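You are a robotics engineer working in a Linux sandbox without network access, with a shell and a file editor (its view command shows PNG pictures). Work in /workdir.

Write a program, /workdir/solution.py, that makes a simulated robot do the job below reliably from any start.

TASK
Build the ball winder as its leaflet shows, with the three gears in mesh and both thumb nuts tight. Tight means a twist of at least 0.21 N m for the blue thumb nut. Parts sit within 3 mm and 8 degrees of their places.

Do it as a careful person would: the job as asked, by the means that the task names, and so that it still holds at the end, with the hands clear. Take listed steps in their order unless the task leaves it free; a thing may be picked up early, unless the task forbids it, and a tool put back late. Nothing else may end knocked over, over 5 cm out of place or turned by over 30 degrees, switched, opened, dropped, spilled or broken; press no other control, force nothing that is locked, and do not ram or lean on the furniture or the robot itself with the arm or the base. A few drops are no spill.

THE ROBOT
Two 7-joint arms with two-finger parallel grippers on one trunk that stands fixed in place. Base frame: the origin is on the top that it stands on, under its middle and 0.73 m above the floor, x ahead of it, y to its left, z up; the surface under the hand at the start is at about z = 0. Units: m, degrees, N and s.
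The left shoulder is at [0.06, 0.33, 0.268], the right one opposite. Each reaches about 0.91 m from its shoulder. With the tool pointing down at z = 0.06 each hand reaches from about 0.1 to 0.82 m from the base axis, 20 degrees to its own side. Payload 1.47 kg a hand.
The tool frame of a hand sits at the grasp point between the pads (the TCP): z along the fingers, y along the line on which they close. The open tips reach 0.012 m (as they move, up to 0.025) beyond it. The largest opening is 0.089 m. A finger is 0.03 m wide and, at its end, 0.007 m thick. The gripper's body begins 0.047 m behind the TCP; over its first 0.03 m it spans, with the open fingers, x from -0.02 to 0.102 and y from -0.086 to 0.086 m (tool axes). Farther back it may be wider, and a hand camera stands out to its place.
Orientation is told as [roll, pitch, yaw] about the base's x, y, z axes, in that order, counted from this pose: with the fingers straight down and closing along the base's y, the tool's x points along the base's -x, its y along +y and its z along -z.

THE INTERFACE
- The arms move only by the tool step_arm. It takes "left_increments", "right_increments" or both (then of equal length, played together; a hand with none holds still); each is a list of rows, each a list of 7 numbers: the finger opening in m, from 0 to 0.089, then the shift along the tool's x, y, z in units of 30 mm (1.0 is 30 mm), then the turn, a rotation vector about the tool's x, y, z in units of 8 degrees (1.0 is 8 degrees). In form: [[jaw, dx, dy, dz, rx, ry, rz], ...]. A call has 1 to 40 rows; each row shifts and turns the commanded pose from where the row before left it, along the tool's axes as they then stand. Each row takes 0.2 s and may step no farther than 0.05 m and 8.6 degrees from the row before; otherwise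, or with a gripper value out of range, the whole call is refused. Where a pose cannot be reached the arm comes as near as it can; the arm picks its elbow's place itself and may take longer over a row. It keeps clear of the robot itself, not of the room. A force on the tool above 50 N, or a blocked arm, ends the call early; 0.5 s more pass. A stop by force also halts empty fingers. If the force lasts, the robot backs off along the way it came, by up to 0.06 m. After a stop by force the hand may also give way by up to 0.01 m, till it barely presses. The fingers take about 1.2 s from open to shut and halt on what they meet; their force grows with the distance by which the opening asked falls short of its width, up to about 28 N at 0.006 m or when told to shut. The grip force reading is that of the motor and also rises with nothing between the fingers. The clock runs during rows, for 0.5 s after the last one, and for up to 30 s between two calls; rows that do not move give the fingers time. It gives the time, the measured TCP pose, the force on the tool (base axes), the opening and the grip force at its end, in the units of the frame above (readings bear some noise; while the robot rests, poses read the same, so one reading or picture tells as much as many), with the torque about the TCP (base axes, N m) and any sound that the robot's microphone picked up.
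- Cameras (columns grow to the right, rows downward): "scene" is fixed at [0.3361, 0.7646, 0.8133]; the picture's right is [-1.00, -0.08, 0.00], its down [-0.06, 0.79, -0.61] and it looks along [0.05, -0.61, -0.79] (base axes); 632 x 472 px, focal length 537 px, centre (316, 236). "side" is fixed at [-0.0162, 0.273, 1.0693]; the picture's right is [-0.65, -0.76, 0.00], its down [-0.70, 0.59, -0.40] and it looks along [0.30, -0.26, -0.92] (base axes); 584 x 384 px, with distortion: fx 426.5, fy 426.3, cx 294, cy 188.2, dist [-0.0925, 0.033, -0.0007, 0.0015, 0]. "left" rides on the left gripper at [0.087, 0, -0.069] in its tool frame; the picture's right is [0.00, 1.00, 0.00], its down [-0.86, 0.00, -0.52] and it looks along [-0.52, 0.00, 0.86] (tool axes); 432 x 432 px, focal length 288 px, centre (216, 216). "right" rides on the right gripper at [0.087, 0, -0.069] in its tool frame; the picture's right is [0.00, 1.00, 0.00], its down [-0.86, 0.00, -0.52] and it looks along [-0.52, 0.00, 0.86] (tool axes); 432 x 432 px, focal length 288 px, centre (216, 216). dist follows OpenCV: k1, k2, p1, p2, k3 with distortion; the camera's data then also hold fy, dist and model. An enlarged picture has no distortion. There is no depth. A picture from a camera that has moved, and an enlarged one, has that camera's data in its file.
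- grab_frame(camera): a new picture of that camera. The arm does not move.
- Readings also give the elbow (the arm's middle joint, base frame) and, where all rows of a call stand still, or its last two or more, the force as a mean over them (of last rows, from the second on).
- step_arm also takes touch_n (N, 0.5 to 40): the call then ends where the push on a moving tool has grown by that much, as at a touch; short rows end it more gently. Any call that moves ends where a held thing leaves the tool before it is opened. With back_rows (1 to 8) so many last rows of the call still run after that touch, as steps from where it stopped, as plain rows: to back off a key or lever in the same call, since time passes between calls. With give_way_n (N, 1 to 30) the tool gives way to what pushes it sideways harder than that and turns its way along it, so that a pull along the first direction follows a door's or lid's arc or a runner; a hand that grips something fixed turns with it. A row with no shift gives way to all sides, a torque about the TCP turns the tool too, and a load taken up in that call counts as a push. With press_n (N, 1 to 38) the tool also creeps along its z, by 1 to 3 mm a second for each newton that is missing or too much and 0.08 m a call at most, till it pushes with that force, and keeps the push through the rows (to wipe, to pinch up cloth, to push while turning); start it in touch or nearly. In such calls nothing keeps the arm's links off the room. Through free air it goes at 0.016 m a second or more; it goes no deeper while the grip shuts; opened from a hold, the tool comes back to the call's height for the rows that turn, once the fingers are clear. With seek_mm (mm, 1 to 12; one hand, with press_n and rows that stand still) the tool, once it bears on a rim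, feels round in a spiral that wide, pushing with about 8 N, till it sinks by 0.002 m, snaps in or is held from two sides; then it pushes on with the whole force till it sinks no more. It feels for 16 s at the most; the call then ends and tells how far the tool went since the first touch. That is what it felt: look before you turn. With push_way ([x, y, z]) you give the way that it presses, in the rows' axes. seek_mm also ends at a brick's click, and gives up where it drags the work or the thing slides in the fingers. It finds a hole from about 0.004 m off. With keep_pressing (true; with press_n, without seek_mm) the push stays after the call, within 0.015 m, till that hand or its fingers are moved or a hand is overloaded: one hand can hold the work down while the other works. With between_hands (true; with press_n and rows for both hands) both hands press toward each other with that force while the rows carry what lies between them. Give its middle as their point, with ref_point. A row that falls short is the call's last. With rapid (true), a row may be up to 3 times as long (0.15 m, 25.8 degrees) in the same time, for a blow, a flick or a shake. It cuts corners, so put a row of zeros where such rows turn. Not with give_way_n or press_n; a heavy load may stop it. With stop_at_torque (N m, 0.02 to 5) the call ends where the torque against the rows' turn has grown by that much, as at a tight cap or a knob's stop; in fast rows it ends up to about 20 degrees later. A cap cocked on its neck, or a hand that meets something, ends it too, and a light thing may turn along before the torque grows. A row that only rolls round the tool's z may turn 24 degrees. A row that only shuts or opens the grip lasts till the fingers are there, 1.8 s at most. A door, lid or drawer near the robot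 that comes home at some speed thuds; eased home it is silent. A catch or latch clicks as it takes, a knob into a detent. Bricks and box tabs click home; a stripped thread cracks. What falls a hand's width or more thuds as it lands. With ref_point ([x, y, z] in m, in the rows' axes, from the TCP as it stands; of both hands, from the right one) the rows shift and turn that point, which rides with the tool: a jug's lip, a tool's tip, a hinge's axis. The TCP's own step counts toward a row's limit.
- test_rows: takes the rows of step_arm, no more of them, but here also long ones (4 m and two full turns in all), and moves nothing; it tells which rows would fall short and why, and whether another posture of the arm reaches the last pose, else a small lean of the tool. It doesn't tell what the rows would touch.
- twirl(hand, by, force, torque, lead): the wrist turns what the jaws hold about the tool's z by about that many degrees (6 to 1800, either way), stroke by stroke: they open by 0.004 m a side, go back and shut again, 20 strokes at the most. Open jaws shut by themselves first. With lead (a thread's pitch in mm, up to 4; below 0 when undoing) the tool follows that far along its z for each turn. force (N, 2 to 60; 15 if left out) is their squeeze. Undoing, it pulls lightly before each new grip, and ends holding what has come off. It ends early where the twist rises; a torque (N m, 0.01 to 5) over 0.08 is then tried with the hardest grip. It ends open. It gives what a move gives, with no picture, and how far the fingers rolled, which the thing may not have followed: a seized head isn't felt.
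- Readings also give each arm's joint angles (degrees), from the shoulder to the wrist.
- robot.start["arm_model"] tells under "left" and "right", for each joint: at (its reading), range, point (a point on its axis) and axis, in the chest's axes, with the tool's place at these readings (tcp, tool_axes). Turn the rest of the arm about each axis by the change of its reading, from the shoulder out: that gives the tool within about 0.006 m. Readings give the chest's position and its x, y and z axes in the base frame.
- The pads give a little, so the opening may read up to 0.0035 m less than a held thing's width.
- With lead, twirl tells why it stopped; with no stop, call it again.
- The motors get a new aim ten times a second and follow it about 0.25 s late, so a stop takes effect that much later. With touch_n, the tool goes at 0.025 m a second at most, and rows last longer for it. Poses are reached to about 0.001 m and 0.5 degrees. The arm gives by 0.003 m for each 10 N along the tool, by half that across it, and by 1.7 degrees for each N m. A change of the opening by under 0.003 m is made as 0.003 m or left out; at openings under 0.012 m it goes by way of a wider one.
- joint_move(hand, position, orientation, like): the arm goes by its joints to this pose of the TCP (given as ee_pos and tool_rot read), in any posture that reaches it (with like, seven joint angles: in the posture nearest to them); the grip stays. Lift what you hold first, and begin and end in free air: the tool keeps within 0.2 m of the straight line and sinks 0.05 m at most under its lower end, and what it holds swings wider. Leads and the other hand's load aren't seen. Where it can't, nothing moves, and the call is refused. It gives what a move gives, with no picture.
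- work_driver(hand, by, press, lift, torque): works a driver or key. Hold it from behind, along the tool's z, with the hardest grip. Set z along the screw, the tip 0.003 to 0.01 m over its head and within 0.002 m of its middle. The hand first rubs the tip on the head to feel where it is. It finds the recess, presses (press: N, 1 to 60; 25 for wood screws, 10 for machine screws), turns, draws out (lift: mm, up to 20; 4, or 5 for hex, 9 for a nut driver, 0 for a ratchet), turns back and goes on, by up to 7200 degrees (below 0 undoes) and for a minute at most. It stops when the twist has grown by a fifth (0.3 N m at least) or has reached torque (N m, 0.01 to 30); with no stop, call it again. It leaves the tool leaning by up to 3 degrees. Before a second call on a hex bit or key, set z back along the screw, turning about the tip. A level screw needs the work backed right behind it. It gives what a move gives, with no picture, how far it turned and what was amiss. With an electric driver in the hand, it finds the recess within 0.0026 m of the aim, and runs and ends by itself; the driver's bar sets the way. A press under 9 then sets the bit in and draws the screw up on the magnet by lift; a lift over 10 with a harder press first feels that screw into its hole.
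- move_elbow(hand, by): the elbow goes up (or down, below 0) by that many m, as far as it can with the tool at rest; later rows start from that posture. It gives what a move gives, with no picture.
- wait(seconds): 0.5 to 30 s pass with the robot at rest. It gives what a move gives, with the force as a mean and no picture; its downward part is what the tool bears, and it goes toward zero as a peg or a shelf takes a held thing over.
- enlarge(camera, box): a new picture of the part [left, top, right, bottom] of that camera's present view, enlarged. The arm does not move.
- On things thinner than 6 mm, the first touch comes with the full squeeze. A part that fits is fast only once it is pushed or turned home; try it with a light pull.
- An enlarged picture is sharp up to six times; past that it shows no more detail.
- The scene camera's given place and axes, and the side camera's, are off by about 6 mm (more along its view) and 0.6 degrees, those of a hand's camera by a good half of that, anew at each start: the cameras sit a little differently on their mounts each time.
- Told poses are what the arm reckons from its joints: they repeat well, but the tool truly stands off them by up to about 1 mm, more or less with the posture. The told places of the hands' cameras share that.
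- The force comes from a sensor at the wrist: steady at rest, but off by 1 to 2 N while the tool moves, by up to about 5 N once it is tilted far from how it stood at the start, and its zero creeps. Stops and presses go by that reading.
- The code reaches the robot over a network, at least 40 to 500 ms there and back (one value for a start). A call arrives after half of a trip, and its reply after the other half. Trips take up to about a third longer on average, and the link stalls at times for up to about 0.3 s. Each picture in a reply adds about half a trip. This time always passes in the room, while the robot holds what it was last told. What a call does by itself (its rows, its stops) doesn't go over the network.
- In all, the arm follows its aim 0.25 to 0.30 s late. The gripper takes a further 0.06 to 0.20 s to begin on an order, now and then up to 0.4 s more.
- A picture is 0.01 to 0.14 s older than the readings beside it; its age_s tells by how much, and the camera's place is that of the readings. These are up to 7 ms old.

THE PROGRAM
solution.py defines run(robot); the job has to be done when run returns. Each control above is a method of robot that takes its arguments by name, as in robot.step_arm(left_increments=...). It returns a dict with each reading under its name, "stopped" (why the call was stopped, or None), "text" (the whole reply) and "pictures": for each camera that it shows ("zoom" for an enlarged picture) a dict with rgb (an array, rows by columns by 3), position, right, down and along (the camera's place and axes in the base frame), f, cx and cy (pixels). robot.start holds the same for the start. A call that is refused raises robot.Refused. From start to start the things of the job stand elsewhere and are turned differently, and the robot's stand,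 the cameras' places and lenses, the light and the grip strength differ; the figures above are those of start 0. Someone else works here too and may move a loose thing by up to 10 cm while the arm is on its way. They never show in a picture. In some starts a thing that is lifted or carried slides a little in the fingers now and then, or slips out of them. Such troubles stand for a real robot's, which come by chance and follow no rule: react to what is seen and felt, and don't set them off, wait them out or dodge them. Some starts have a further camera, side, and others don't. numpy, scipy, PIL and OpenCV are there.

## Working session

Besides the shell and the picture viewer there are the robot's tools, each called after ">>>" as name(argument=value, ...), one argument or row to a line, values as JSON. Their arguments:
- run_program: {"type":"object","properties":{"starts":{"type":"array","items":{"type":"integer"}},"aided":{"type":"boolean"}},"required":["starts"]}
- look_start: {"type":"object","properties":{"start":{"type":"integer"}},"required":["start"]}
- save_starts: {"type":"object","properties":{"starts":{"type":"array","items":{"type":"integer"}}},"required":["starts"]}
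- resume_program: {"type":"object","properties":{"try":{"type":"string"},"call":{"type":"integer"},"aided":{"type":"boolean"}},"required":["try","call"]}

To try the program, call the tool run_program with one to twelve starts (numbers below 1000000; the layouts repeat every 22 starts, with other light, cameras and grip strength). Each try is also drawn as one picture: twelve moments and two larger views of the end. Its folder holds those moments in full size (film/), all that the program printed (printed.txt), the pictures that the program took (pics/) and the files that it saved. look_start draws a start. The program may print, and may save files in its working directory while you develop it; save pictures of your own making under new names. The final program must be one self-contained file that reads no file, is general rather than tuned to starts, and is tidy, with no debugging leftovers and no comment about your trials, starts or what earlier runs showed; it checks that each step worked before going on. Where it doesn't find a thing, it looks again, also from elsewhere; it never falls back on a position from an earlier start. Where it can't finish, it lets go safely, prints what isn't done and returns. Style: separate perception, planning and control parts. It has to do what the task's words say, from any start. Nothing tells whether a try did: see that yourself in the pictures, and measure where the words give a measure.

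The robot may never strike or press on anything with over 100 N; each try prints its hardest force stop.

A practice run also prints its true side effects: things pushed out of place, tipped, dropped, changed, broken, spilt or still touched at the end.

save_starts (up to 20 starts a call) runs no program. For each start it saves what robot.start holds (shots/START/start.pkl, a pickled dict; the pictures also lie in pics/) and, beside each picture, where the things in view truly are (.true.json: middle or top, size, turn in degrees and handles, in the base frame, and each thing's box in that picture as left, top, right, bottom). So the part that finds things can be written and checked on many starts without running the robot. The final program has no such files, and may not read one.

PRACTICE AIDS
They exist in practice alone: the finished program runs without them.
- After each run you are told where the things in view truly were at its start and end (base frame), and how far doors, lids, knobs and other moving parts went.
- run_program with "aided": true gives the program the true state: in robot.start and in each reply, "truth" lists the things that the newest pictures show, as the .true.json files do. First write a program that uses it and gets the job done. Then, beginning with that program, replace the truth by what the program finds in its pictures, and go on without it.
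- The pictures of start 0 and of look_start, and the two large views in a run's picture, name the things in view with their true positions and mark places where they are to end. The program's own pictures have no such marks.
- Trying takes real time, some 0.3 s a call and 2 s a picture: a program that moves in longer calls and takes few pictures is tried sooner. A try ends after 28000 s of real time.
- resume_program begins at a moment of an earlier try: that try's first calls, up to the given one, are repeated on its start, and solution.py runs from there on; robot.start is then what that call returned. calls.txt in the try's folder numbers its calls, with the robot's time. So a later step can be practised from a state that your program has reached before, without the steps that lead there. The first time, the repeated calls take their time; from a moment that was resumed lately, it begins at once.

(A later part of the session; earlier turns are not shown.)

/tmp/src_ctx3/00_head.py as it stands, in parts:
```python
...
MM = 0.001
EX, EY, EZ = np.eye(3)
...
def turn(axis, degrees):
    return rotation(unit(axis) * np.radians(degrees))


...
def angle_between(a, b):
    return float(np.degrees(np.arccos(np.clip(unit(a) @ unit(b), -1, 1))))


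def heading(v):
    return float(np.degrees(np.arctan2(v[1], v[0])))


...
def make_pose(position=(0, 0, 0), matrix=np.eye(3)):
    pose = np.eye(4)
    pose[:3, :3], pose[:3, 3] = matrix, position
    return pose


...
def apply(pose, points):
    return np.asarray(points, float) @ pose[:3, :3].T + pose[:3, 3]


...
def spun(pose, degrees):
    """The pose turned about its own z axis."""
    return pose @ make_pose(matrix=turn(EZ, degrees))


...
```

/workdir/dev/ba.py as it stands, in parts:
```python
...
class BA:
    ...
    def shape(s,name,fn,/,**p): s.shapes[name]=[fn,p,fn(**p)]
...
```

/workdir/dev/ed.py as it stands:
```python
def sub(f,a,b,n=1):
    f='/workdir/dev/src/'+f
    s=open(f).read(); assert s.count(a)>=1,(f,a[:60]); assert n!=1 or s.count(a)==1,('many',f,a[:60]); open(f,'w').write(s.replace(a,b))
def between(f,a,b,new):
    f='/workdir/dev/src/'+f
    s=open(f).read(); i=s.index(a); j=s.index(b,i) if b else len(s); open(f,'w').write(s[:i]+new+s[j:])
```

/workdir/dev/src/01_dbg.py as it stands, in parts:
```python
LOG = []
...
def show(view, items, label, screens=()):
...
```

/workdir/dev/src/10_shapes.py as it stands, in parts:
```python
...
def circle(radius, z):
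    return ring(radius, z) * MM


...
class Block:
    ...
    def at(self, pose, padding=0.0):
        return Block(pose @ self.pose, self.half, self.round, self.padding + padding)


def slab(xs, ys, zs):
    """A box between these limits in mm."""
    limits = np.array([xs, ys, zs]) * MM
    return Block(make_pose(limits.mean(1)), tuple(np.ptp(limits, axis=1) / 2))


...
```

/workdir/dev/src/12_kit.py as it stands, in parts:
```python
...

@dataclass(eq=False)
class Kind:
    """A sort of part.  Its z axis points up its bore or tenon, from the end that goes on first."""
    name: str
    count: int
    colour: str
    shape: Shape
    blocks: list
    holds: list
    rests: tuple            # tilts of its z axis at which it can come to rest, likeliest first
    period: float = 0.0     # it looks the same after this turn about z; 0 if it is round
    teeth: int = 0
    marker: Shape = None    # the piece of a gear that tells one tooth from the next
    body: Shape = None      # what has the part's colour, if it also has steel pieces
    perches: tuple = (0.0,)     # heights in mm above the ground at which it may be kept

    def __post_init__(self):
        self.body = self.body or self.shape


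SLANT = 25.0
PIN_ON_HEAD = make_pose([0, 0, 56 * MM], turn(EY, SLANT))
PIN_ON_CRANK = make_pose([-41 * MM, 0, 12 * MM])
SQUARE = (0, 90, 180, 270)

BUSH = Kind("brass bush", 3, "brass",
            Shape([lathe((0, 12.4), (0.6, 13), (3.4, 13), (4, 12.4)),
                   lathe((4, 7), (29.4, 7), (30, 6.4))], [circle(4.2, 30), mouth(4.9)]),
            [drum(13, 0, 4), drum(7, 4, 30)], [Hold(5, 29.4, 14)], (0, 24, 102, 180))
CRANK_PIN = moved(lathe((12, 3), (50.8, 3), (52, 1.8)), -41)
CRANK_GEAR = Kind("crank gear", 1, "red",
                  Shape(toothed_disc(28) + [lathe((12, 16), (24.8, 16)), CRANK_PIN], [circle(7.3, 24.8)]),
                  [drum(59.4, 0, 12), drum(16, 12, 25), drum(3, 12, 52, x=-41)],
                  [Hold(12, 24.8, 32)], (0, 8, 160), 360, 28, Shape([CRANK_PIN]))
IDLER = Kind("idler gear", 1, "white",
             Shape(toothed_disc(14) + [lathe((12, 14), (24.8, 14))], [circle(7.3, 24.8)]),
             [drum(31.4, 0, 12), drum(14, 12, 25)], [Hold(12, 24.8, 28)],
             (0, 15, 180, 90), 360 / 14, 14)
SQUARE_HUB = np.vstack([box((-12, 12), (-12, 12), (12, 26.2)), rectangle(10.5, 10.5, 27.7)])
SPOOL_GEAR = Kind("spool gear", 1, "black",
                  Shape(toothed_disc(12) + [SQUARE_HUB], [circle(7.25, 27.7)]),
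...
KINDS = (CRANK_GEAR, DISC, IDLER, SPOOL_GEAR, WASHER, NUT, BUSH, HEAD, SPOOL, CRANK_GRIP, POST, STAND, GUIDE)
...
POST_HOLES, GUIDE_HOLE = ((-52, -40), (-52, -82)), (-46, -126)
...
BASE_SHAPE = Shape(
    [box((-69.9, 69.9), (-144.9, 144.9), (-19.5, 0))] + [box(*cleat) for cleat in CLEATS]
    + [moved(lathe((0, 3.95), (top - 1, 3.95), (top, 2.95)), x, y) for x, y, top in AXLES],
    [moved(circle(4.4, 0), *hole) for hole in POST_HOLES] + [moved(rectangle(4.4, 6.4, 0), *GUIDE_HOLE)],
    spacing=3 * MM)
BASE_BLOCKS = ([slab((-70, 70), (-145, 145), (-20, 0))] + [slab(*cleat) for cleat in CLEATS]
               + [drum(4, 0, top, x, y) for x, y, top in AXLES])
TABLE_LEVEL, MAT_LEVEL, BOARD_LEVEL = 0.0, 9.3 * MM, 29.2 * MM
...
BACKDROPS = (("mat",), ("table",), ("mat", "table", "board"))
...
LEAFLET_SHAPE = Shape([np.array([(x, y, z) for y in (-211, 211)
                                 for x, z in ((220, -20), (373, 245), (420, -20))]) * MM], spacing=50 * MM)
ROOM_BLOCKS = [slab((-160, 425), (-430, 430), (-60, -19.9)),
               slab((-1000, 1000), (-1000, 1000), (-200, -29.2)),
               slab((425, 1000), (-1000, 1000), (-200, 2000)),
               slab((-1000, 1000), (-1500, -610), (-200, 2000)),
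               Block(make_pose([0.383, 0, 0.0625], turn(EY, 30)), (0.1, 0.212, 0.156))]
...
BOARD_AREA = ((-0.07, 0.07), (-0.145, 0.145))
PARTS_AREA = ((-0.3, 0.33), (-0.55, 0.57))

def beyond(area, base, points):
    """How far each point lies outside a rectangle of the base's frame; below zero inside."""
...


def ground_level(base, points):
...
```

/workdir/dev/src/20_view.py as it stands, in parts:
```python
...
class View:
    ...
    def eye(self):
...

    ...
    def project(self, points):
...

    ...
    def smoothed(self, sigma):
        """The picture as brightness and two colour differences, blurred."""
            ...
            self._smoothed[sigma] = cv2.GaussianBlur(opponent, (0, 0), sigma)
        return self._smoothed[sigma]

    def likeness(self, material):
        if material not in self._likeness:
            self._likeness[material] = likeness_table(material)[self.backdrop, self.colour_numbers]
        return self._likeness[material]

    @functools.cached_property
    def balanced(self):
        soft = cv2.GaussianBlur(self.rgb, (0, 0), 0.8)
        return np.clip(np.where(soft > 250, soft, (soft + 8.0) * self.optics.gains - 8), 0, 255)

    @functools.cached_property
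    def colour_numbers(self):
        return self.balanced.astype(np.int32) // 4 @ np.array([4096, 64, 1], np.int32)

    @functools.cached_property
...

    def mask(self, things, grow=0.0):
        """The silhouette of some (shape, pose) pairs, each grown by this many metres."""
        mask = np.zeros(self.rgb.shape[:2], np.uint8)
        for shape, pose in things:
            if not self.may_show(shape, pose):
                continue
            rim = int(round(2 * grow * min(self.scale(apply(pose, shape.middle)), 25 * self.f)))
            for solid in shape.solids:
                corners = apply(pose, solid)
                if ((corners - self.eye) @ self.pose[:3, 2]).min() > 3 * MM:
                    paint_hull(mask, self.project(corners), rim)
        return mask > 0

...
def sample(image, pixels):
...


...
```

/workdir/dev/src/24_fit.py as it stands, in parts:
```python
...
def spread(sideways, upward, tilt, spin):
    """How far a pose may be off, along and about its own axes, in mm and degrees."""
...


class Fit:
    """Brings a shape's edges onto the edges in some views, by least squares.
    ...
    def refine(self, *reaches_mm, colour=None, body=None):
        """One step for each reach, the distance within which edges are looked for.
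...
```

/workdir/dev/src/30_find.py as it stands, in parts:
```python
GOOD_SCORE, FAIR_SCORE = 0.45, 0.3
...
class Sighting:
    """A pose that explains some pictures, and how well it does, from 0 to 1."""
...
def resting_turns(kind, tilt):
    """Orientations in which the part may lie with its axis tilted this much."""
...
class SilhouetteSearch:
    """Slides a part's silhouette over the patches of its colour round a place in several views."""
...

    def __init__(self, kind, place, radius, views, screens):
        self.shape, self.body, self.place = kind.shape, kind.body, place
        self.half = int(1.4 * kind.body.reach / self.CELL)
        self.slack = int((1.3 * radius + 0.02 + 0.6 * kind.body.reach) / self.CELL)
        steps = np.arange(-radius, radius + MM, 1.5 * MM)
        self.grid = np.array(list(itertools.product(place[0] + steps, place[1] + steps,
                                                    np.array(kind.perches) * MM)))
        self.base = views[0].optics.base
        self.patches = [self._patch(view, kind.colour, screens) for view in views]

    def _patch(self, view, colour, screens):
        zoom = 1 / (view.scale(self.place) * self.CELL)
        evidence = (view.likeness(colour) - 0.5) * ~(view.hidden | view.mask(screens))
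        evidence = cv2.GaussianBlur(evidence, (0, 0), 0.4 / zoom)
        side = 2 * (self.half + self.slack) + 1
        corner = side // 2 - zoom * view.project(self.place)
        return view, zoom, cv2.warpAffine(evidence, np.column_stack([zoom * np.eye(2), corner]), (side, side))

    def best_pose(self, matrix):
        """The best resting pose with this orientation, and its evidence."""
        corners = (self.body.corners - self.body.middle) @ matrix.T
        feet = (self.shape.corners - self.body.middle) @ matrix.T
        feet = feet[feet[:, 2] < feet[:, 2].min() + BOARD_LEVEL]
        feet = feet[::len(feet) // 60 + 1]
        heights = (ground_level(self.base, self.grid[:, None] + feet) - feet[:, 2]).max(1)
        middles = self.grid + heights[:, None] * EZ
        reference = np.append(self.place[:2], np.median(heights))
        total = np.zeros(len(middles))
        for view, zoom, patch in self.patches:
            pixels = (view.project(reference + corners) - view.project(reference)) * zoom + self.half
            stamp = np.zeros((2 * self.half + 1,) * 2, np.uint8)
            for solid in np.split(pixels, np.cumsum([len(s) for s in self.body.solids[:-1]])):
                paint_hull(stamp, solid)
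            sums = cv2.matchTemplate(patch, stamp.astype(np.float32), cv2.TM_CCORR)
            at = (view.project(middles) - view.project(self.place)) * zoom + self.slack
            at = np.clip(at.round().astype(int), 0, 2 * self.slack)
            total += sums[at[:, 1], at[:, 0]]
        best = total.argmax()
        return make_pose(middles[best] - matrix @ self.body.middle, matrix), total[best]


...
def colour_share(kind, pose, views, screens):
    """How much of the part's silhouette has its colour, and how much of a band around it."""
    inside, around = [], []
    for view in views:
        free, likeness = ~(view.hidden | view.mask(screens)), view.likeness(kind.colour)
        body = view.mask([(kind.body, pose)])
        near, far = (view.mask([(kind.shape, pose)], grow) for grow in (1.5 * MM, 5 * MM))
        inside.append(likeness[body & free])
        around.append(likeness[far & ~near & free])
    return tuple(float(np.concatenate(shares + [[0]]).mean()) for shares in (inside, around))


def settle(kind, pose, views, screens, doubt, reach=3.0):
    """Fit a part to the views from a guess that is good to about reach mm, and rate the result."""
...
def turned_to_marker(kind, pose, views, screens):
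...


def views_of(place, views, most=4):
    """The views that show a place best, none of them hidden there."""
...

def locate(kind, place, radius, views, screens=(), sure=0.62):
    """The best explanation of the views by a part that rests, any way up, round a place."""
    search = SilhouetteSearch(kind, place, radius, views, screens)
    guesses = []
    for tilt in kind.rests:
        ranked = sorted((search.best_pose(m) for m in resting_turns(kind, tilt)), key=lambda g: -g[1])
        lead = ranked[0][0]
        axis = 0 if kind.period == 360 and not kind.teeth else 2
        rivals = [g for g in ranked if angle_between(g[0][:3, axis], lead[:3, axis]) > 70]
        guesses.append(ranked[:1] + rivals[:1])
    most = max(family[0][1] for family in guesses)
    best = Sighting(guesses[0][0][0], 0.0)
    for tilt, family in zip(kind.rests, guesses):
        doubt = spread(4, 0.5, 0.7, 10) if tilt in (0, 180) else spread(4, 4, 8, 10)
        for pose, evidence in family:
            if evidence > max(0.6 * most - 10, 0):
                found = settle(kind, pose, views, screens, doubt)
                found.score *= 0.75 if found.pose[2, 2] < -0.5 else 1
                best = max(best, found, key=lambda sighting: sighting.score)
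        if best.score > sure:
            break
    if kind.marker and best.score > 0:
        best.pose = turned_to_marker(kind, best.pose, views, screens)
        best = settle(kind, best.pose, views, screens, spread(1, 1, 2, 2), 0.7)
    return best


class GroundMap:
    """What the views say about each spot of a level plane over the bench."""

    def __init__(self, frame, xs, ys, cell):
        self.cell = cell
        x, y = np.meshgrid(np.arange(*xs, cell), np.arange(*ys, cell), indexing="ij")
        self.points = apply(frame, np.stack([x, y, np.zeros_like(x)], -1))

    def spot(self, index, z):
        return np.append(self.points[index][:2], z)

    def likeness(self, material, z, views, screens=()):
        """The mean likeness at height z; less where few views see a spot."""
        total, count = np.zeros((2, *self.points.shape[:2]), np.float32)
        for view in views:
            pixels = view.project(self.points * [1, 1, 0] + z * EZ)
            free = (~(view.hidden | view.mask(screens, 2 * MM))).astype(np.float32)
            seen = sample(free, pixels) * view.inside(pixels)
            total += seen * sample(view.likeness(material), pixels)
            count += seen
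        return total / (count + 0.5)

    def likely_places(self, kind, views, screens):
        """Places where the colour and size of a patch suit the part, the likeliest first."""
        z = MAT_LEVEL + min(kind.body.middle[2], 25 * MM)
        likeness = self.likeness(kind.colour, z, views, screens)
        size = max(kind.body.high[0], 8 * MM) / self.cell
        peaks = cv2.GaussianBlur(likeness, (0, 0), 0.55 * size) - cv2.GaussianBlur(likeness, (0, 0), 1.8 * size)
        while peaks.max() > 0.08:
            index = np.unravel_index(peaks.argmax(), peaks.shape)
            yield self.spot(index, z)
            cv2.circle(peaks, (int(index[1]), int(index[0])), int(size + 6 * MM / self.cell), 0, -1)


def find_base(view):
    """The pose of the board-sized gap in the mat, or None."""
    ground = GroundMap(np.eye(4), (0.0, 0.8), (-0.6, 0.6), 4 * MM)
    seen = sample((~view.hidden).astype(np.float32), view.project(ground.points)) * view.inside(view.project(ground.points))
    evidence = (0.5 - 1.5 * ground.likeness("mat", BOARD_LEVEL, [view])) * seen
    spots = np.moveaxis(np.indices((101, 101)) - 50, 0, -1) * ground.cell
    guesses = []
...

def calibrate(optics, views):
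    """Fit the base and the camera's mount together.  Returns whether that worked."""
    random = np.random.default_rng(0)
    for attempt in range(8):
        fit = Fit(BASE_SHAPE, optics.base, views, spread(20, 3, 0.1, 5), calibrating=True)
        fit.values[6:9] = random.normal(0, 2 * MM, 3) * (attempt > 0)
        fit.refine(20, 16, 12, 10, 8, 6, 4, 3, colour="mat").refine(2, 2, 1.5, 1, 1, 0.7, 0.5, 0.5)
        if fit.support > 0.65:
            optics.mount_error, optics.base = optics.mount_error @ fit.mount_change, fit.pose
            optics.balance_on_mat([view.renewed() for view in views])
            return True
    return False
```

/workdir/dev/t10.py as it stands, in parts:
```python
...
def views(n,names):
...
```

>>> run_program(
  starts=[5,6,7,8],
)

```text
start 5: the program ran to its end; ended at 986 s after 456 calls; force stops 0; side effects: none; picture: runs/020_start5/film.png
truly, at the start (base frame, m): flanged brass bush middle [0.179, 0.507, 0.024], turned -156.0 degrees; flanged brass bush middle [0.23, 0.455, 0.024], turned -5.0 degrees; flanged brass bush middle [0.428, 0.106, 0.024], turned -42.0 degrees; large crank gear middle [0.415, 0.319, 0.035], turned 2.0 degrees; white idler gear middle [0.47, 0.471, 0.022], turned -112.0 degrees; black spool gear middle [0.254, 0.535, 0.02], turned 98.0 degrees; steel axle washer middle [0.175, 0.18, 0.019], turned -90.0 degrees; steel axle washer middle [0.175, 0.12, 0.019], turned -90.0 degrees; crank grip middle [0.325, 0.514, 0.037], turned 63.0 degrees; slanted spool head middle [0.353, -0.203, 0.064], turned 17.0 degrees; spool disc middle [0.443, -0.015, 0.019], turned -96.0 degrees; winding spool middle [0.225, -0.258, 0.048], turned -93.0 degrees; wire yarn guide middle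 [0.285, -0.29, 0.08], turned -90.0 degrees; green tension post middle [0.31, -0.095, 0.035], turned 145.0 degrees; green tension post middle [0.18, -0.181, 0.035], turned 165.0 degrees; blue thumb nut middle [0.121, 0.201, 0.012], turned -130.0 degrees
truly, at the end (base frame, m): flanged brass bush middle [0.306, 0.161, 0.044], turned 144.0 degrees; flanged brass bush middle [0.305, 0.077, 0.044], turned 55.0 degrees; flanged brass bush middle [0.305, 0.024, 0.044], turned 64.0 degrees; large crank gear middle [0.306, 0.161, 0.059], turned -90.0 degrees; white idler gear middle [0.305, 0.077, 0.045], turned -116.0 degrees; black spool gear middle [0.304, 0.025, 0.047], turned -90.0 degrees; steel axle washer middle [0.306, 0.162, 0.061], turned 44.0 degrees; steel axle washer middle [0.305, 0.077, 0.06], turned 108.0 degrees; crank grip middle [0.325, 0.514, 0.037], turned 63.0 degrees; slanted spool head middle [0.353, -0.203, 0.064], turned 17.0 degrees; spool disc middle [0.443, -0.015, 0.019], turned -96.0 degrees; winding spool middle [0.225, -0.258, 0.048], turned -93.0 degrees; wire yarn guide middle [0.285, -0.29, 0.08], turned -90.0 degrees; green tension post middle [0.31, -0.095, 0.035], turned 145.0 degrees; green tension post middle [0.18, -0.181, 0.035], turned 165.0 degrees; blue thumb nut middle [0.121, 0.201, 0.012], turned -130.0 degrees
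Not done: thumb nut on the crank axle: no way to take the thumb nut

start 6: the program ran to its end; ended at 334 s after 173 calls; force stops 0; side effects: none; picture: runs/020_start6/film.png
truly, at the start (base frame, m): flanged brass bush middle [0.358, 0.36, 0.024], turned 129.0 degrees; flanged brass bush middle [0.529, 0.293, 0.024], turned 113.0 degrees; flanged brass bush middle [0.448, 0.288, 0.024], turned -109.0 degrees; large crank gear middle [0.35, 0.26, 0.035], turned -90.0 degrees; white idler gear middle [0.19, 0.305, 0.022], turned -2.0 degrees; black spool gear middle [0.201, 0.215, 0.023], turned 87.0 degrees; steel axle washer middle [0.225, 0.08, 0.019], turned -90.0 degrees; steel axle washer middle [0.225, 0.02, 0.019], turned -90.0 degrees; crank grip middle [0.258, 0.348, 0.037], turned -98.0 degrees; slanted spool head middle [0.467, -0.168, 0.064], turned 19.0 degrees; spool disc middle [0.484, -0.434, 0.019], turned -117.0 degrees; winding spool middle [0.531, -0.285, 0.048], turned 148.0 degrees; wire yarn guide middle [0.335, -0.39, 0.08], turned -90.0 degrees; green tension post middle [0.229, -0.296, 0.035], turned -14.0 degrees; green tension post middle [0.28, -0.427, 0.035], turned 50.0 degrees; blue thumb nut middle [0.384, -0.205, 0.02], turned -36.0 degrees
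truly, at the end (base frame, m): flanged brass bush middle [0.358, 0.36, 0.024], turned 129.0 degrees; flanged brass bush middle [0.503, 0.188, 0.024], turned 105.0 degrees; flanged brass bush middle [0.355, -0.076, 0.044], turned 83.0 degrees; large crank gear middle [0.35, 0.26, 0.035], turned -90.0 degrees; white idler gear middle [0.19, 0.305, 0.022], turned -2.0 degrees; black spool gear middle [0.201, 0.215, 0.023], turned 87.0 degrees; steel axle washer middle [0.225, 0.08, 0.019], turned -90.0 degrees; steel axle washer middle [0.225, 0.02, 0.019], turned -90.0 degrees; crank grip middle [0.258, 0.348, 0.037], turned -98.0 degrees; slanted spool head middle [0.467, -0.168, 0.064], turned 19.0 degrees; spool disc middle [0.484, -0.434, 0.019], turned -117.0 degrees; winding spool middle [0.531, -0.285, 0.048], turned 148.0 degrees; wire yarn guide middle [0.335, -0.39, 0.08], turned -90.0 degrees; green tension post middle [0.229, -0.296, 0.035], turned -14.0 degrees; green tension post middle [0.28, -0.427, 0.035], turned 50.0 degrees; blue thumb nut middle [0.384, -0.205, 0.02], turned -36.0 degrees
Not done: bush on the idler axle: the brass bush slipped from the fingers

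start 7: the program ran to its end; ended at 234 s after 141 calls; force stops 0; side effects: none; picture: runs/020_start7/film.png
truly, at the start (base frame, m): flanged brass bush middle [0.362, 0.376, 0.024], turned -94.0 degrees; flanged brass bush middle [0.473, 0.297, 0.024], turned -142.0 degrees; flanged brass bush middle [0.445, 0.126, 0.024], turned 73.0 degrees; large crank gear middle [0.331, 0.278, 0.035], turned -95.0 degrees; white idler gear middle [0.176, 0.41, 0.02], turned 88.0 degrees; black spool gear middle [0.212, 0.146, 0.023], turned -122.0 degrees; steel axle washer middle [0.225, 0.08, 0.019], turned -90.0 degrees; steel axle washer middle [0.225, 0.02, 0.019], turned -90.0 degrees; crank grip middle [0.495, 0.168, 0.037], turned 119.0 degrees; slanted spool head middle [0.431, -0.405, 0.064], turned 69.0 degrees; spool disc middle [0.531, -0.392, 0.019], turned -54.0 degrees; winding spool middle [0.322, -0.275, 0.048], turned -84.0 degrees; wire yarn guide middle [0.335, -0.39, 0.08], turned -90.0 degrees; green tension post middle [0.517, -0.289, 0.035], turned 119.0 degrees; green tension post middle [0.244, -0.123, 0.035], turned -45.0 degrees; blue thumb nut middle [0.21, -0.173, 0.02], turned 73.0 degrees
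truly, at the end (base frame, m): flanged brass bush middle [0.362, 0.376, 0.024], turned -94.0 degrees; flanged brass bush middle [0.491, 0.309, 0.027], turned -14.0 degrees; flanged brass bush middle [0.445, 0.126, 0.024], turned 73.0 degrees; large crank gear middle [0.331, 0.278, 0.035], turned -95.0 degrees; white idler gear middle [0.176, 0.41, 0.02], turned 88.0 degrees; black spool gear middle [0.212, 0.146, 0.023], turned -122.0 degrees; steel axle washer middle [0.225, 0.08, 0.019], turned -90.0 degrees; steel axle washer middle [0.225, 0.02, 0.019], turned -90.0 degrees; crank grip middle [0.495, 0.168, 0.037], turned 119.0 degrees; slanted spool head middle [0.431, -0.405, 0.064], turned 69.0 degrees; spool disc middle [0.531, -0.392, 0.019], turned -54.0 degrees; winding spool middle [0.322, -0.275, 0.048], turned -84.0 degrees; wire yarn guide middle [0.335, -0.39, 0.08], turned -90.0 degrees; green tension post middle [0.517, -0.289, 0.035], turned 119.0 degrees; green tension post middle [0.244, -0.123, 0.035], turned -45.0 degrees; blue thumb nut middle [0.21, -0.173, 0.02], turned 73.0 degrees
Not done: bush on the spool axle: the brass bush slipped from the fingers

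start 8: the program ran to its end; ended at 939 s after 424 calls; force stops 0; side effects: none; picture: runs/020_start8/film.png
truly, at the start (base frame, m): flanged brass bush middle [0.367, 0.363, 0.024], turned -53.0 degrees; flanged brass bush middle [0.537, 0.407, 0.024], turned -20.0 degrees; flanged brass bush middle [0.503, 0.094, 0.024], turned -95.0 degrees; large crank gear middle [0.446, 0.247, 0.035], turned 91.0 degrees; white idler gear middle [0.248, 0.405, 0.022], turned -46.0 degrees; black spool gear middle [0.254, 0.297, 0.023], turned 34.0 degrees; steel axle washer middle [0.225, 0.08, 0.019], turned -90.0 degrees; steel axle washer middle [0.225, 0.02, 0.019], turned -90.0 degrees; crank grip middle [0.234, 0.196, 0.037], turned -19.0 degrees; slanted spool head middle [0.504, -0.052, 0.064], turned 103.0 degrees; spool disc middle [0.532, -0.332, 0.019], turned -7.0 degrees; winding spool middle [0.291, -0.377, 0.048], turned 132.0 degrees; wire yarn guide middle [0.335, -0.39, 0.08], turned -90.0 degrees; green tension post middle [0.239, -0.399, 0.035], turned 149.0 degrees; green tension post middle [0.399, -0.447, 0.026], turned -78.0 degrees; blue thumb nut middle [0.405, -0.251, 0.02], turned 80.0 degrees
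truly, at the end (base frame, m): flanged brass bush middle [0.355, 0.061, 0.044], turned 177.0 degrees; flanged brass bush middle [0.355, -0.076, 0.044], turned 95.0 degrees; flanged brass bush middle [0.354, -0.023, 0.044], turned 19.0 degrees; large crank gear middle [0.355, 0.061, 0.059], turned -90.0 degrees; white idler gear middle [0.354, -0.023, 0.045], turned -38.0 degrees; black spool gear middle [0.355, -0.076, 0.047], turned 90.0 degrees; steel axle washer middle [0.355, -0.023, 0.06], turned -135.0 degrees; steel axle washer middle [0.354, 0.061, 0.061], turned 45.0 degrees; crank grip middle [0.234, 0.196, 0.037], turned -19.0 degrees; slanted spool head middle [0.504, -0.052, 0.064], turned 103.0 degrees; spool disc middle [0.532, -0.332, 0.019], turned -7.0 degrees; winding spool middle [0.291, -0.377, 0.048], turned 132.0 degrees; wire yarn guide middle [0.335, -0.39, 0.08], turned -90.0 degrees; green tension post middle [0.239, -0.399, 0.035], turned 149.0 degrees; green tension post middle [0.399, -0.447, 0.026], turned -78.0 degrees; blue thumb nut middle [0.355, -0.023, 0.072], turned -120.0 degrees
Not done: thumb nut on the crank axle: no way to take the thumb nut
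```

```bash
cd /workdir; for s in 5 8; do cat runs/020_start$s/notes.txt | grep -v -E 'remeasure|final|POSTURE' | cut -c1-170 | sed -n '/===== washer on the crank/,$p'; grep -A1 twirl runs/020_start$s/trace.txt | cut -c1-400; done; grep 'stock thumb' runs/020_start8/notes.txt; grep -B6 -h 'left the tool' runs/020_start[67]/trace.txt | cut -c1-260
```

```text
#374 ===== washer on the crank axle
#374 plan washer on the crank axle left cost 2.9 (0.00 0.00 23.44) tilt 180.00@0 yaw 180.0
#389 gripped washer opening 26.0 of 26.0 (0.32 0.13 24.09) tilt 179.78@153 yaw -179.8
#392 in hand washer support 0.89 [-0.14 -0.24 0.34] [ 0.02 -0.14  0.01] sd [0.12 0.02 0.15] [0.15 0.18 0.29]
#394 REFUSED joint_move it found no way there; nothing moved
#394 REFUSED joint_move it found no way there; nothing moved
#404 in hand washer support 0.83 [-0.04 0.02 0.04] [ 0.    0.16 -0.01] sd [0.12 0.02 0.15] [0.15 0.18 0.29]
#405 sight support 0.67 [0.61 -0.90 -0.49] sd [0.06 0.06 0.12]
#406 lined up (0.07 0.01 17.37) tilt 0.17@48 yaw 0.1 F [ 0.2 -1.3 -0.4]
#407 slid (-0.68 -0.28 12.67) tilt 0.24@30 yaw -0.0 dF [0.  0.6 0.2] stopped in row 7 (left hand): the force on the tool changed by as much as was asked; the commanded po
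#408 sought (0.47 -1.84 -1.93) tilt 0.54@-19 yaw -0.4 dF [-0.8 -0.3  0.7] stopped in row 5 (left hand): it sank and bears again, or is held from two sides; the commanded 
#413 seated washer score 0.00 support 0.83 (-0.33 -0.86 -1.58) tilt 0.70@50 yaw -0.0
#413 ===== thumb nut on the idler axle
#413 plan thumb nut on the idler axle right cost 0.1 (0.00 0.00 29.34) tilt 180.00@0 yaw -120.0
#427 gripped thumb nut opening 30.0 of 29.0 (-0.53 -0.15 29.45) tilt 179.86@-45 yaw -119.9
#430 in hand thumb nut support 0.61 [-0.16 0.09 0.86] [-0.17  0.12 -0.01] sd [0.10 0.02 0.10] [0.21 0.18 0.3 ]
#439 in hand thumb nut support 0.69 [0.08 -0.02 -0.09] [-0.04  0.03 -0.  ] sd [0.10 0.02 0.09] [0.16 0.13 0.3 ]
#440 sight support 0.50 [0.40 0.09 -0.01] sd [0.05 0.09 0.13]
#441 lined up (0.22 -0.07 16.35) tilt 0.19@161 yaw -0.0 F [-0.5  0.1 -0.1]
#442 slid (-0.10 0.09 6.75) tilt 0.10@173 yaw -0.0 dF [ 0.5 -0.2  0.9] stopped in row 10 (right hand): the force on the tool changed by as much as was asked; the commande
#443 twirl (0.00 -0.16 1.74) tilt 1.46@87 yaw 70.3 None
#444 twirl (-0.59 0.59 -0.15) tilt 1.87@54 yaw 70.2 None
#445 twirl (-1.03 -0.39 -0.93) tilt 1.43@51 yaw 141.4 the twist at the wrist rose to the torque asked for
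#450 seated thumb nut score 0.00 support 0.77 (0.02 -0.29 -0.49) tilt 0.54@-139 yaw -0.0
#450 ===== thumb nut on the crank axle
#443 891.0 twirl right 0 {'by': 1800, 'lead': 1.25, 'torque': 0.3} [305.10 76.90 94.20] [0.7, 1.0, 85.4] F [-0.2, -0.1, 0.0] M [0.04, -0.04, 0.02] jaw 0.0448 0.2 None 
   TEXT fingers rolled: 1190.0 | strokes: 7
#444 954.9 twirl right 0 {'by': 1800, 'lead': 1.25, 'torque': 0.3} [305.60 77.50 92.30] [1.5, 0.4, 85.3] F [-0.1, -0.4, 0.0] M [0.09, -0.01, 0.02] jaw 0.0448 0.0 None 
   TEXT fingers rolled: 900.0 | strokes: 6
#445 979.4 twirl right 0 {'by': 1800, 'lead': 1.25, 'torque': 0.3} [305.10 77.20 91.50] [0.4, -1.3, 156.5] F [0.0, -0.2, -0.2] M [0.05, 0.0, 0.02] jaw 0.0448 0.0 the twist at the wrist rose to the torque asked for 
   TEXT fingers rolled: 85.0 | strokes: 3 | stopped: the twist at the wrist rose to the torque asked for
#357 ===== washer on the crank axle
#357 plan washer on the crank axle right cost 1.8 (0.00 0.00 23.44) tilt 180.00@0 yaw 180.0
#367 gripped washer opening 26.0 of 26.0 (-0.33 -0.20 23.41) tilt 179.90@90 yaw 179.9
#370 in hand washer support 0.86 [-0.62 -0.11 0.35] [-0.4  -0.27  0.01] sd [0.13 0.02 0.15] [0.15 0.17 0.29]
#378 in hand washer support 0.85 [-0.17 -0.00 0.15] [0.04 0.14 0.02] sd [0.13 0.02 0.15] [0.14 0.16 0.29]
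#379 sight support 0.58 [0.06 0.01 -0.23] sd [0.07 0.06 0.14]
#380 lined up (0.30 0.13 17.93) tilt 0.24@78 yaw 0.1 F [-0.6  0.6 -0.6]
#381 slid (-0.19 0.34 0.03) tilt 0.24@78 yaw 0.0 dF [-0.2  0.2  0.4] None
#386 seated washer score 0.00 support 0.81 (0.19 0.31 -1.69) tilt 0.26@-11 yaw 0.0
#386 ===== thumb nut on the idler axle
#386 plan thumb nut on the idler axle right cost 0.2 (0.00 0.00 29.34) tilt 180.00@0 yaw 150.0
#399 gripped thumb nut opening 28.8 of 29.0 (-0.01 -0.05 29.61) tilt 180.00@-157 yaw 150.2
#402 in hand thumb nut support 0.65 [-0.36 -0.29 0.44] [0.55 0.13 0.02] sd [0.14 0.03 0.13] [0.18 0.15 0.3 ]
#410 in hand thumb nut support 0.74 [-0.29 0.08 0.32] [-0.23  0.14  0.01] sd [0.13 0.03 0.13] [0.22 0.17 0.3 ]
#411 sight support 0.54 [-0.06 -0.33 -0.39] sd [0.06 0.08 0.13]
#412 lined up (-0.19 -0.27 16.22) tilt 0.26@95 yaw -0.0 F [-0.9  0.6  0. ]
#413 slid (0.11 -0.37 6.82) tilt 0.26@95 yaw 0.1 dF [ 0.5 -0.2  0.4] stopped in row 10 (right hand): the force on the tool changed by as much as was asked; the commanded 
#414 twirl (-0.88 -1.31 3.62) tilt 0.34@-39 yaw -69.7 None
#415 twirl (-1.02 -0.83 0.63) tilt 0.68@9 yaw -79.9 None
#416 twirl (-0.04 -0.03 -0.19) tilt 0.73@15 yaw 18.1 the twist at the wrist rose to the torque asked for
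#421 seated thumb nut score 0.00 support 0.80 (0.28 0.10 -0.34) tilt 0.58@-8 yaw 0.0
#421 ===== thumb nut on the crank axle
#414 823.8 twirl right 0 {'by': 1800, 'lead': 1.25, 'torque': 0.3} [354.50 -22.30 95.20] [0.0, -0.1, 80.5] F [-0.7, 0.3, -0.3] M [-0.05, -0.06, -0.03] jaw 0.044 0.0 None 
   TEXT head pan, tilt: [0.1, 59.9] | fingers rolled: 970.0 | strokes: 6
#415 886.3 twirl right 0 {'by': 1800, 'lead': 1.25, 'torque': 0.3} [354.30 -22.90 92.20] [-0.3, -0.6, 70.3] F [-0.7, 0.2, -0.1] M [-0.03, -0.07, -0.03] jaw 0.044 0.0 None 
   TEXT head pan, tilt: [0.1, 59.9] | fingers rolled: 910.0 | strokes: 6
#416 932.2 twirl right 0 {'by': 1800, 'lead': 1.25, 'torque': 0.3} [354.40 -23.40 91.40] [0.0, 0.4, 168.3] F [-1.0, 0.2, -0.1] M [-0.02, -0.11, -0.03] jaw 0.044 0.1 the twist at the wrist rose to the torque asked for 
   TEXT head pan, tilt: [0.1, 59.9] | fingers rolled: 294.0 | strokes: 5 | stopped: the twist at the wrist rose to the torque asked for
#129 stock thumb nut 0.81 (404.03 -250.93 9.17) tilt 0.03@-94 yaw -0.0 0.81 0.67
#129 stock thumb nut 0.67 (168.65 100.69 0.68) tilt 17.86@-2 yaw -0.0 0.81 0.67
#166 320.7 step_arm left 1 {} [528.40 291.30 75.70] [0.3, 0.1, 149.9] F [0.4, 0.0, 0.1] M [0.01, 0.05, -0.01] jaw 0.0238 0.0 None 
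#167 323.5 step_arm left 9 {'touch_n': 6} [528.10 291.10 42.00] [-0.1, 0.0, 149.9] F [0.0, 0.2, -0.1] M [-0.02, -0.02, -0.01] jaw 0.0238 0.0 None 
#168 325.3 step_arm left 1 {} [528.20 291.00 42.20] [-0.1, 0.0, 149.9] F [0.1, 0.1, 0.6] M [-0.01, 0.0, -0.01] jaw 0.0132 28.3 None 
#169 326.8 step_arm left 3 {} [527.70 291.40 72.30] [-0.2, 0.0, 149.9] F [0.0, -0.1, -0.5] M [0.02, -0.02, -0.01] jaw 0.0132 27.8 None 
#170 328.3 wait left 0 {'seconds': 0.6} [527.80 291.40 72.10] [-0.2, 0.0, 149.9] F [0.1, -0.2, -0.4] M [0.05, -0.01, -0.02] jaw 0.0132 27.6 None 
#172 331.3 step_arm left 7 {} [528.10 291.50 193.70] [-0.2, -0.1, 150.0] F [0.0, -0.3, -0.1] M [0.07, -0.01, -0.01] jaw 0.0132 27.6 None 
#173 333.7 joint_move left 0 {} [499.30 178.40 184.70] [0.2, -1.0, 140.5] F [0.0, -0.2, 0.1] M [0.02, 0.0, -0.01] jaw 0.0 23.3 stopped (left hand): the held thing left the tool; the commanded pose is now the measured one 
   TEXT heard: thud | stopped (left hand): the held thing left the tool; the commanded pose is now the measured one
```

```bash
cd /workdir/dev; python3 - <<'E'
from ed import *
sub('20_view.py','''    def mask(self, things, grow=0.0):
        """The silhouette of some (shape, pose) pairs, each grown by this many metres."""''','''    def mask(self, things, grow=0.0, above=-1.0):
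        """The silhouette, grown by some metres, of what reaches above a level of some (shape, pose) pairs."""''')
sub('20_view.py','''                if ((corners - self.eye) @ self.pose[:3, 2]).min() > 3 * MM:''','''                if corners[:, 2].max() > above and ((corners - self.eye) @ self.pose[:3, 2]).min() > 3 * MM:''')
sub('20_view.py','''    @functools.cached_property
    def hidden(self):''','''    def free(self, screens, ground, grow=0.0):
        """The pixels in which nothing known can hide a thing that lies at a ground level."""
        return ~(self.hidden | self.mask(screens, grow, ground + 5 * MM))

    @functools.cached_property
    def hidden(self):''')
sub('30_find.py','''    def __init__(self, kind, place, radius, views, screens):
        self.shape, self.body, self.place = kind.shape, kind.body, place''','''    def __init__(self, kind, place, radius, views, screens, ground):
        self.shape, self.body, self.place, self.ground = kind.shape, kind.body, place, ground''')
sub('30_find.py','''        self.base = views[0].optics.base
''','')
sub('30_find.py','''* ~(view.hidden | view.mask(screens))
''','''* view.free(screens, self.ground(self.place))
''')
sub('30_find.py','ground_level(self.base, self.grid[:, None] + feet)','self.ground(self.grid[:, None] + feet)')
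sub('30_find.py','''    inside, around = [], []
    for view in views:
        free, likeness = ~(view.hidden | view.mask(screens)), view.likeness(kind.colour)''','''    inside, around, ground = [], [], apply(pose, kind.shape.corners)[:, 2].min()
    for view in views:
        free, likeness = view.free(screens, ground), view.likeness(kind.colour)''')
between('30_find.py','def locate(','class GroundMap','''def locate(kind, place, radius, views, screens, ground, tilts=None, sure=0.62):
    """The best explanation of the views by a part that rests round a place, with one of some tilts."""
    search = SilhouetteSearch(kind, place, radius, views, screens, ground)
    guesses = []
    for tilt in tilts or kind.rests:
        ranked = sorted((search.best_pose(m) for m in resting_turns(kind, tilt)), key=lambda g: -g[1])
        lead = ranked[0][0]
        axis = 0 if kind.period == 360 and not kind.teeth else 2
        rivals = [g for g in ranked if angle_between(g[0][:3, axis], lead[:3, axis]) > 70]
        guesses.append((tilt, ranked[:1] + rivals[:1]))
    most = max(family[0][1] for _, family in guesses)
    best = Sighting(guesses[0][1][0][0], 0.0)
    for tilt, family in guesses:
        doubt = spread(4, 0.5, 0.7, 10) if tilt in (0, 180) else spread(4, 4, 8, 10)
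        for pose, evidence in family:
            if evidence > max(0.6 * most - 10, 0):
                found = settle(kind, pose, views, screens, doubt)
                found.score *= 0.75 if found.pose[2, 2] < -0.5 else 1
                best = max(best, found, key=lambda sighting: sighting.score)
        if best.score > sure:
            break
    if kind.marker and best.score > 0:
        best.pose = turned_to_marker(kind, best.pose, views, screens)
        best = settle(kind, best.pose, views, screens, spread(1, 1, 2, 2), 0.7)
    return best


''')
between('30_find.py','class GroundMap','def calibrate','''class GroundMap:
    """What the views say about each spot of the bench; ground gives the level under any points."""

    def __init__(self, frame, xs, ys, cell, ground):
        self.cell = cell
        x, y = np.meshgrid(np.arange(*xs, cell), np.arange(*ys, cell), indexing="ij")
        self.points = apply(frame, np.stack([x, y, np.zeros_like(x)], -1))
        self.points[..., 2] = np.maximum(ground(self.points), MAT_LEVEL)

    def likeness(self, material, height, views, screens=()):
        """The mean likeness at a height over the ground, less where few views see a spot, and their number."""
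        total, count = np.zeros((2, *self.points.shape[:2]), np.float32)
        for view in views:
            pixels = view.project(self.points + height * EZ)
            inside, likeness = view.inside(pixels), sample(view.likeness(material), pixels)
            for level in np.unique(self.points[inside, 2]):
                free = view.free(screens, level, 2 * MM).astype(np.float32)
                seen = sample(free, pixels) * (inside & (self.points[..., 2] == level))
                total += seen * likeness
                count += seen
        return total / (count + 0.5), count

    def likely_places(self, kind, views, screens):
        """Places where the colour and size of a patch suit the part, the likeliest first."""
        height = min(kind.body.middle[2], 25 * MM)
        likeness = self.likeness(kind.colour, height, views, screens)[0]
        size = max(kind.body.high[0], 8 * MM) / self.cell
        peaks = cv2.GaussianBlur(likeness, (0, 0), 0.55 * size) - cv2.GaussianBlur(likeness, (0, 0), 1.8 * size)
        while peaks.max() > 0.08:
            index = np.unravel_index(peaks.argmax(), peaks.shape)
            yield self.points[index] + height * EZ
            cv2.circle(peaks, (int(index[1]), int(index[0])), int(size + 6 * MM / self.cell), 0, -1)


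def find_base(view):
    """The pose of the board-sized gap in the mat, or None."""
    bench = GroundMap(np.eye(4), (0.0, 0.8), (-0.6, 0.6), 4 * MM, lambda points: BOARD_LEVEL)
    mat, seen = bench.likeness("mat", 0, [view])
    evidence = (0.5 - 1.5 * mat) * seen
    spots = np.moveaxis(np.indices((101, 101)) - 50, 0, -1) * bench.cell
    guesses = []
    for yaw in range(-90, 90, 4):
        outside = beyond(BOARD_AREA, make_pose(matrix=turn(EZ, yaw)), np.dstack([spots, 0 * spots[..., 0]]))
        stamp = (outside < 0) - 2.0 * ((outside > 10 * MM) & (outside < 35 * MM))
        sums = cv2.filter2D(evidence, -1, stamp / np.abs(stamp).sum(), borderType=cv2.BORDER_CONSTANT)
        index = np.unravel_index(sums.argmax(), sums.shape)
        guesses.append((sums[index], yaw, bench.points[index]))
    _, yaw, middle = max(guesses, key=lambda guess: guess[0])
    fit = Fit(BASE_SHAPE, make_pose(middle, turn(EZ, yaw)), [view], spread(10, 8, 0.1, 5))
    if fit.refine(12, 10, 8, 6, 4, colour="mat").refine(3, 2, 1).support < 0.4:
        return None

    def hole_brightness(pose):
        holes = np.array([(*hole, 0) for hole in (*POST_HOLES, GUIDE_HOLE)]) * MM
        return sample(view.smoothed(1.5), view.project(apply(pose, holes))[None])[..., 0].sum()

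    pose = min(fit.pose, spun(fit.pose, 180), key=hole_brightness)
    return make_pose([*pose[:2, 3], BOARD_LEVEL], turn(EZ, heading(pose[:3, 0])))


''')
sub('12_kit.py','PARTS_AREA = ((-0.3, 0.33), (-0.55, 0.57))','BENCH_AREA = ((-0.33, 0.42), (-0.6, 0.66))')
open('src/32_bench.py','w').write('''

@dataclass(eq=False)
class Part:
    kind: Kind
    pose: np.ndarray
    state: str = "loose"        # or "held", "fitted"
    views: list = field(default_factory=list)   # close-ups of it as it lies now

    @property
    def middle(self):
        return apply(self.pose, self.kind.shape.middle)

    @property
    def tilt(self):
        return angle_between(self.pose[:3, 2], EZ)

    @property
    def outline(self):
        return apply(self.pose, self.kind.shape.corners)

    @property
    def blocks(self):
        return [block.at(self.pose, 2 * MM * (self.state == "loose")) for block in self.kind.blocks]

    @property
    def piece(self):
        return self.kind.shape, self.pose


class Bench:
    """What is known of the base and of the parts around it."""

    def __init__(self):
        self.base = None
        self.parts = []
        self.perches = []       # what parts stood on before they were taken
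        self.traces = {}        # for each kind that has gone astray, where it was last

    def of_kind(self, kind, state=None):
        return [part for part in self.parts if part.kind is kind and state in (None, part.state)]

    def in_state(self, state):
        return [part for part in self.parts if part.state == state]

    def others(self, without):
        return [part for part in self.parts if part not in without and part.state != "held"]

    def screens(self, *without):
        return ([(BASE_SHAPE, self.base), (LEAFLET_SHAPE, self.base)]
                + [part.piece for part in self.others(without)])

    def blocks(self, *without):
        if self.base is None:
            return [slab((-1000, 1000), (520 * side, 1500 * side), (0, 2000)) for side in (1, -1)]
        return ([block.at(self.base) for block in ROOM_BLOCKS + BASE_BLOCKS] + self.perches
                + [block for part in self.others(without) for block in part.blocks])

    def ground(self, points):
        """The level on which a thing would lie at each of some points."""
        level = ground_level(self.base, points)
        for gear in (part for part in self.in_state("fitted") if part.kind.teeth):
            over = np.linalg.norm(points[..., :2] - gear.pose[:2, 3], axis=-1) < 2 * MM * gear.kind.teeth
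            level = np.where(over, BOARD_LEVEL + 16 * MM, level)
        return level

    def missing(self):
        return [kind for kind in KINDS if len(self.of_kind(kind)) < kind.count]

    def lose(self, part, place):
        self.parts.remove(part)
        self.traces[part.kind] = place

    def candidates(self, kind, views):
        """Sightings of parts of a kind that are not yet known, the best first."""
        wanted, sightings = kind.count - len(self.of_kind(kind)), []
        places = GroundMap(self.base, *BENCH_AREA, 3 * MM, self.ground).likely_places(kind, views, self.screens())
        for place in itertools.islice(places, wanted + 5):
            screens = self.screens() + [(kind.shape, s.pose) for s in sightings if s.score > FAIR_SCORE]
            near = views_of(place, views)
            if len(near) >= 2:
                sightings.append(locate(kind, place, 8 * MM + 0.4 * kind.body.reach, near, screens, self.ground))
            if sum(s.score > GOOD_SCORE for s in sightings) == wanted:
                break
        return sorted(sightings, key=lambda s: -s.score)

    def take_stock(self, views):
        """Add the parts that the views show."""
        for kind in self.missing():
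            sightings = self.candidates(kind, views)
            for sighting in sightings[:kind.count - len(self.of_kind(kind))]:
                LOG.append((kind, sighting, ' '.join('%.2f' % s.score for s in sightings if s.score > 0.1)))  #DBG
                if sighting.score > FAIR_SCORE:
                    self.parts.append(Part(kind, sighting.pose))

    def gone_from(self, view, part):
        """Whether a view shows bare ground where a part was."""
        body = view.mask([(part.kind.body, part.pose)])
        seen = body & view.free(self.screens(part), part.outline[:, 2].min(), 2 * MM)
        if not view.inside(view.project(part.middle), 10) or seen.sum() < max(0.6 * body.sum(), 40):
            return False
        bare = np.maximum(view.likeness("mat"), view.likeness("table"))[seen].mean()
        return bare > 0.5 and view.likeness(part.kind.colour)[seen].mean() < 0.35
''')
E
cat t10.py t20.py par.sh
```

```text
from load import *; load(globals()); exec(open('dbg.py').read())
np.set_printoptions(precision=2,suppress=True,linewidth=170)
DEBUG=True
cal=pickle.load(open('cal.pkl','rb'))
def robot_screens(arms,l):
    h=l['hand'];o='left' if h=='right' else 'right'
    out=scr(l)
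    for name,q,last in ((h,l['q'],5),(o,l['oq'],7)):
        for c,r,k in zip(arms[name].balls(q)[0],BALL_RADII,BALL_LINKS):
            if k<last: out.append((ball_shape(int(r/MM)),make_pose(c)))
    return out+FIX
FIX=[(Shape([lathe((0,66),(14,66),count=16),lathe((0,52),(270,52),count=16)],spacing=0.05),make_pose([0.06,s*0.33,0])) for s in (1,-1)]+[(Shape([box((-250,70),(-45,45),(0,900))],spacing=0.2),np.eye(4))]
def views(n,names):
    log,truth,am,chest=dataset(n)
    arms={h:Arm(am[h],np.array(chest)) for h in HANDS}
    O={h:Optics(cal[n,h][0],base=cal[n,h][1]) for h in HANDS}
    for h in HANDS: O[h].balance_on_mat([View(l['pic'],O[h],scr(l)) for l in log if l['hand']==h and l['name'] in('first','base')])
    V=[]
    for l in log:
        if l['name'] in names or ('close' in names and isinstance(l['name'],int)):
            V.append(View(l['pic'],O[l['hand']],robot_screens(arms,l)));V[-1].name=l['name']
    return V,truth
if __name__=='__main__':
  for n in [int(a) for a in sys.argv[1:]] or SETS:
    V,truth=views(n,('survey','base','first'))
    LOG=[];t=time.time()
    b=Bench();b.base=cal[n,'right'][1];b.take_stock(V)
    print('==',n,'%.1fs'%(time.time()-t),len(V))
    ims=[]
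    for kind,s,al in LOG:
        c=[t for t in truth if TK.get(t['name']) is kind]
        m=apply(s.pose,kind.shape.middle)
        d=min([(distance(m[:2],t['centre'][:2])*1000,t['tilt'],t['yaw']) for t in c],default=(0,0,0))
        tl=angle_between(s.pose[:3,2],EZ)
        flag=(d[0]>6 and kind is not NUT) or (abs(tl-d[1])>5 and d[0]<6) or s.score<0.42 or (kind.period>=90 and kind not in (STAND,GUIDE) and abs(wrap(heading(s.pose[:3,0])-d[2],kind.period))>5)
        if flag: print('  %-14s %.2f'%(kind.name,s.score),fmt(s.pose),'| d %.1f tilt %.0f yaw %.0f'%d,al)
        v=(views_of(m,V)+V)[0];p=np.clip(v.project(m).astype(int),0,430);im=np.pad(draw(v,[(kind.shape,s.pose)],3),((120,120),(120,120),(0,0)))
        im=im[p[1]*3:p[1]*3+240,p[0]*3:p[0]*3+240].copy();cv2.putText(im,'%s %.2f'%(kind.name,s.score),(3,14),0,0.45,(0,255,255),1);ims.append(im)
    print('  missing',[k.name for k in b.missing()])
    montage(ims,7,f'/workdir/v/inv{n}.png')
from t10 import *
for n in [int(a) for a in sys.argv[1:]] or SETS:
    V,truth=views(n,('survey','base','first'))
    import t10; t10.LOG=[];t=time.time()
    b=Bench();b.base=cal[n,'right'][1];b.take_stock(V)
    print(n,'%.1f'%(time.time()-t),len(b.parts),[k.name for k in b.missing()],'min score %.2f'%min(s.score for _,s,_ in t10.LOG))
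    pickle.dump((b.base,[(p.kind.name,p.pose) for p in b.parts]),open(f'bench{n}.pkl','wb'))
export OMP_NUM_THREADS=1 OPENBLAS_NUM_THREADS=1
python3 $1 109 120 131 119 123 130 > /tmp/o1 2>&1 &
python3 $1 112 121 129 113 115 126 > /tmp/o2 2>&1; wait; cat /tmp/o1 /tmp/o2
```

```bash
cd /workdir/dev; python3 - <<'E'
from ed import *
sub('32_bench.py','''        bare = np.maximum(view.likeness("mat"), view.likeness("table"))[seen].mean()
''','''        bare = np.max([view.likeness(ground)[seen] for ground in BACKDROPS[-1]], axis=0).mean()
''')
s=open('t10.py').read()
s=s.replace("""    print('  missing',""","""    gone=[(p.kind.name,i) for p in b.parts for i,v in enumerate(V) if b.gone_from(v,p)]
    if gone: print('  GONE?',gone)
    pickle.dump((b.base,[(p.kind.name,p.pose) for p in b.parts]),open(f'bench{n}.pkl','wb'))
    if b.missing(): print('  missing',""")
open('t10.py','w').write(s)
E
time sh par.sh t10.py
```

```text
== 109 37.0s 22
== 120 31.3s 22
  tension post   0.40 (255.23 -454.41 9.30) tilt 0.01@-142 yaw -0.00 | d 0.6 tilt 0 yaw -47 0.57 0.40
== 131 28.7s 22
== 119 34.6s 22
  winding spool  0.36 (139.78 -186.54 26.49) tilt 91.88@-177 yaw 1.33 | d 5.4 tilt 90 yaw -87 0.36 0.15 0.15
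== 123 28.1s 22
  winding spool  0.39 (152.77 68.49 14.82) tilt 89.12@176 yaw 178.15 | d 2.8 tilt 90 yaw -94 0.39
== 130 32.6s 22
== 112 35.9s 22
== 121 33.5s 22
== 129 38.9s 22
== 113 33.0s 22
== 115 26.0s 22
  thumb nut      0.75 (121.13 201.28 0.10) tilt 0.04@-170 yaw -0.00 | d 0.3 tilt 11 yaw -130 0.84 0.75
== 126 29.4s 22
real	3m51.542s
user	7m26.613s
sys	0m2.196s
```

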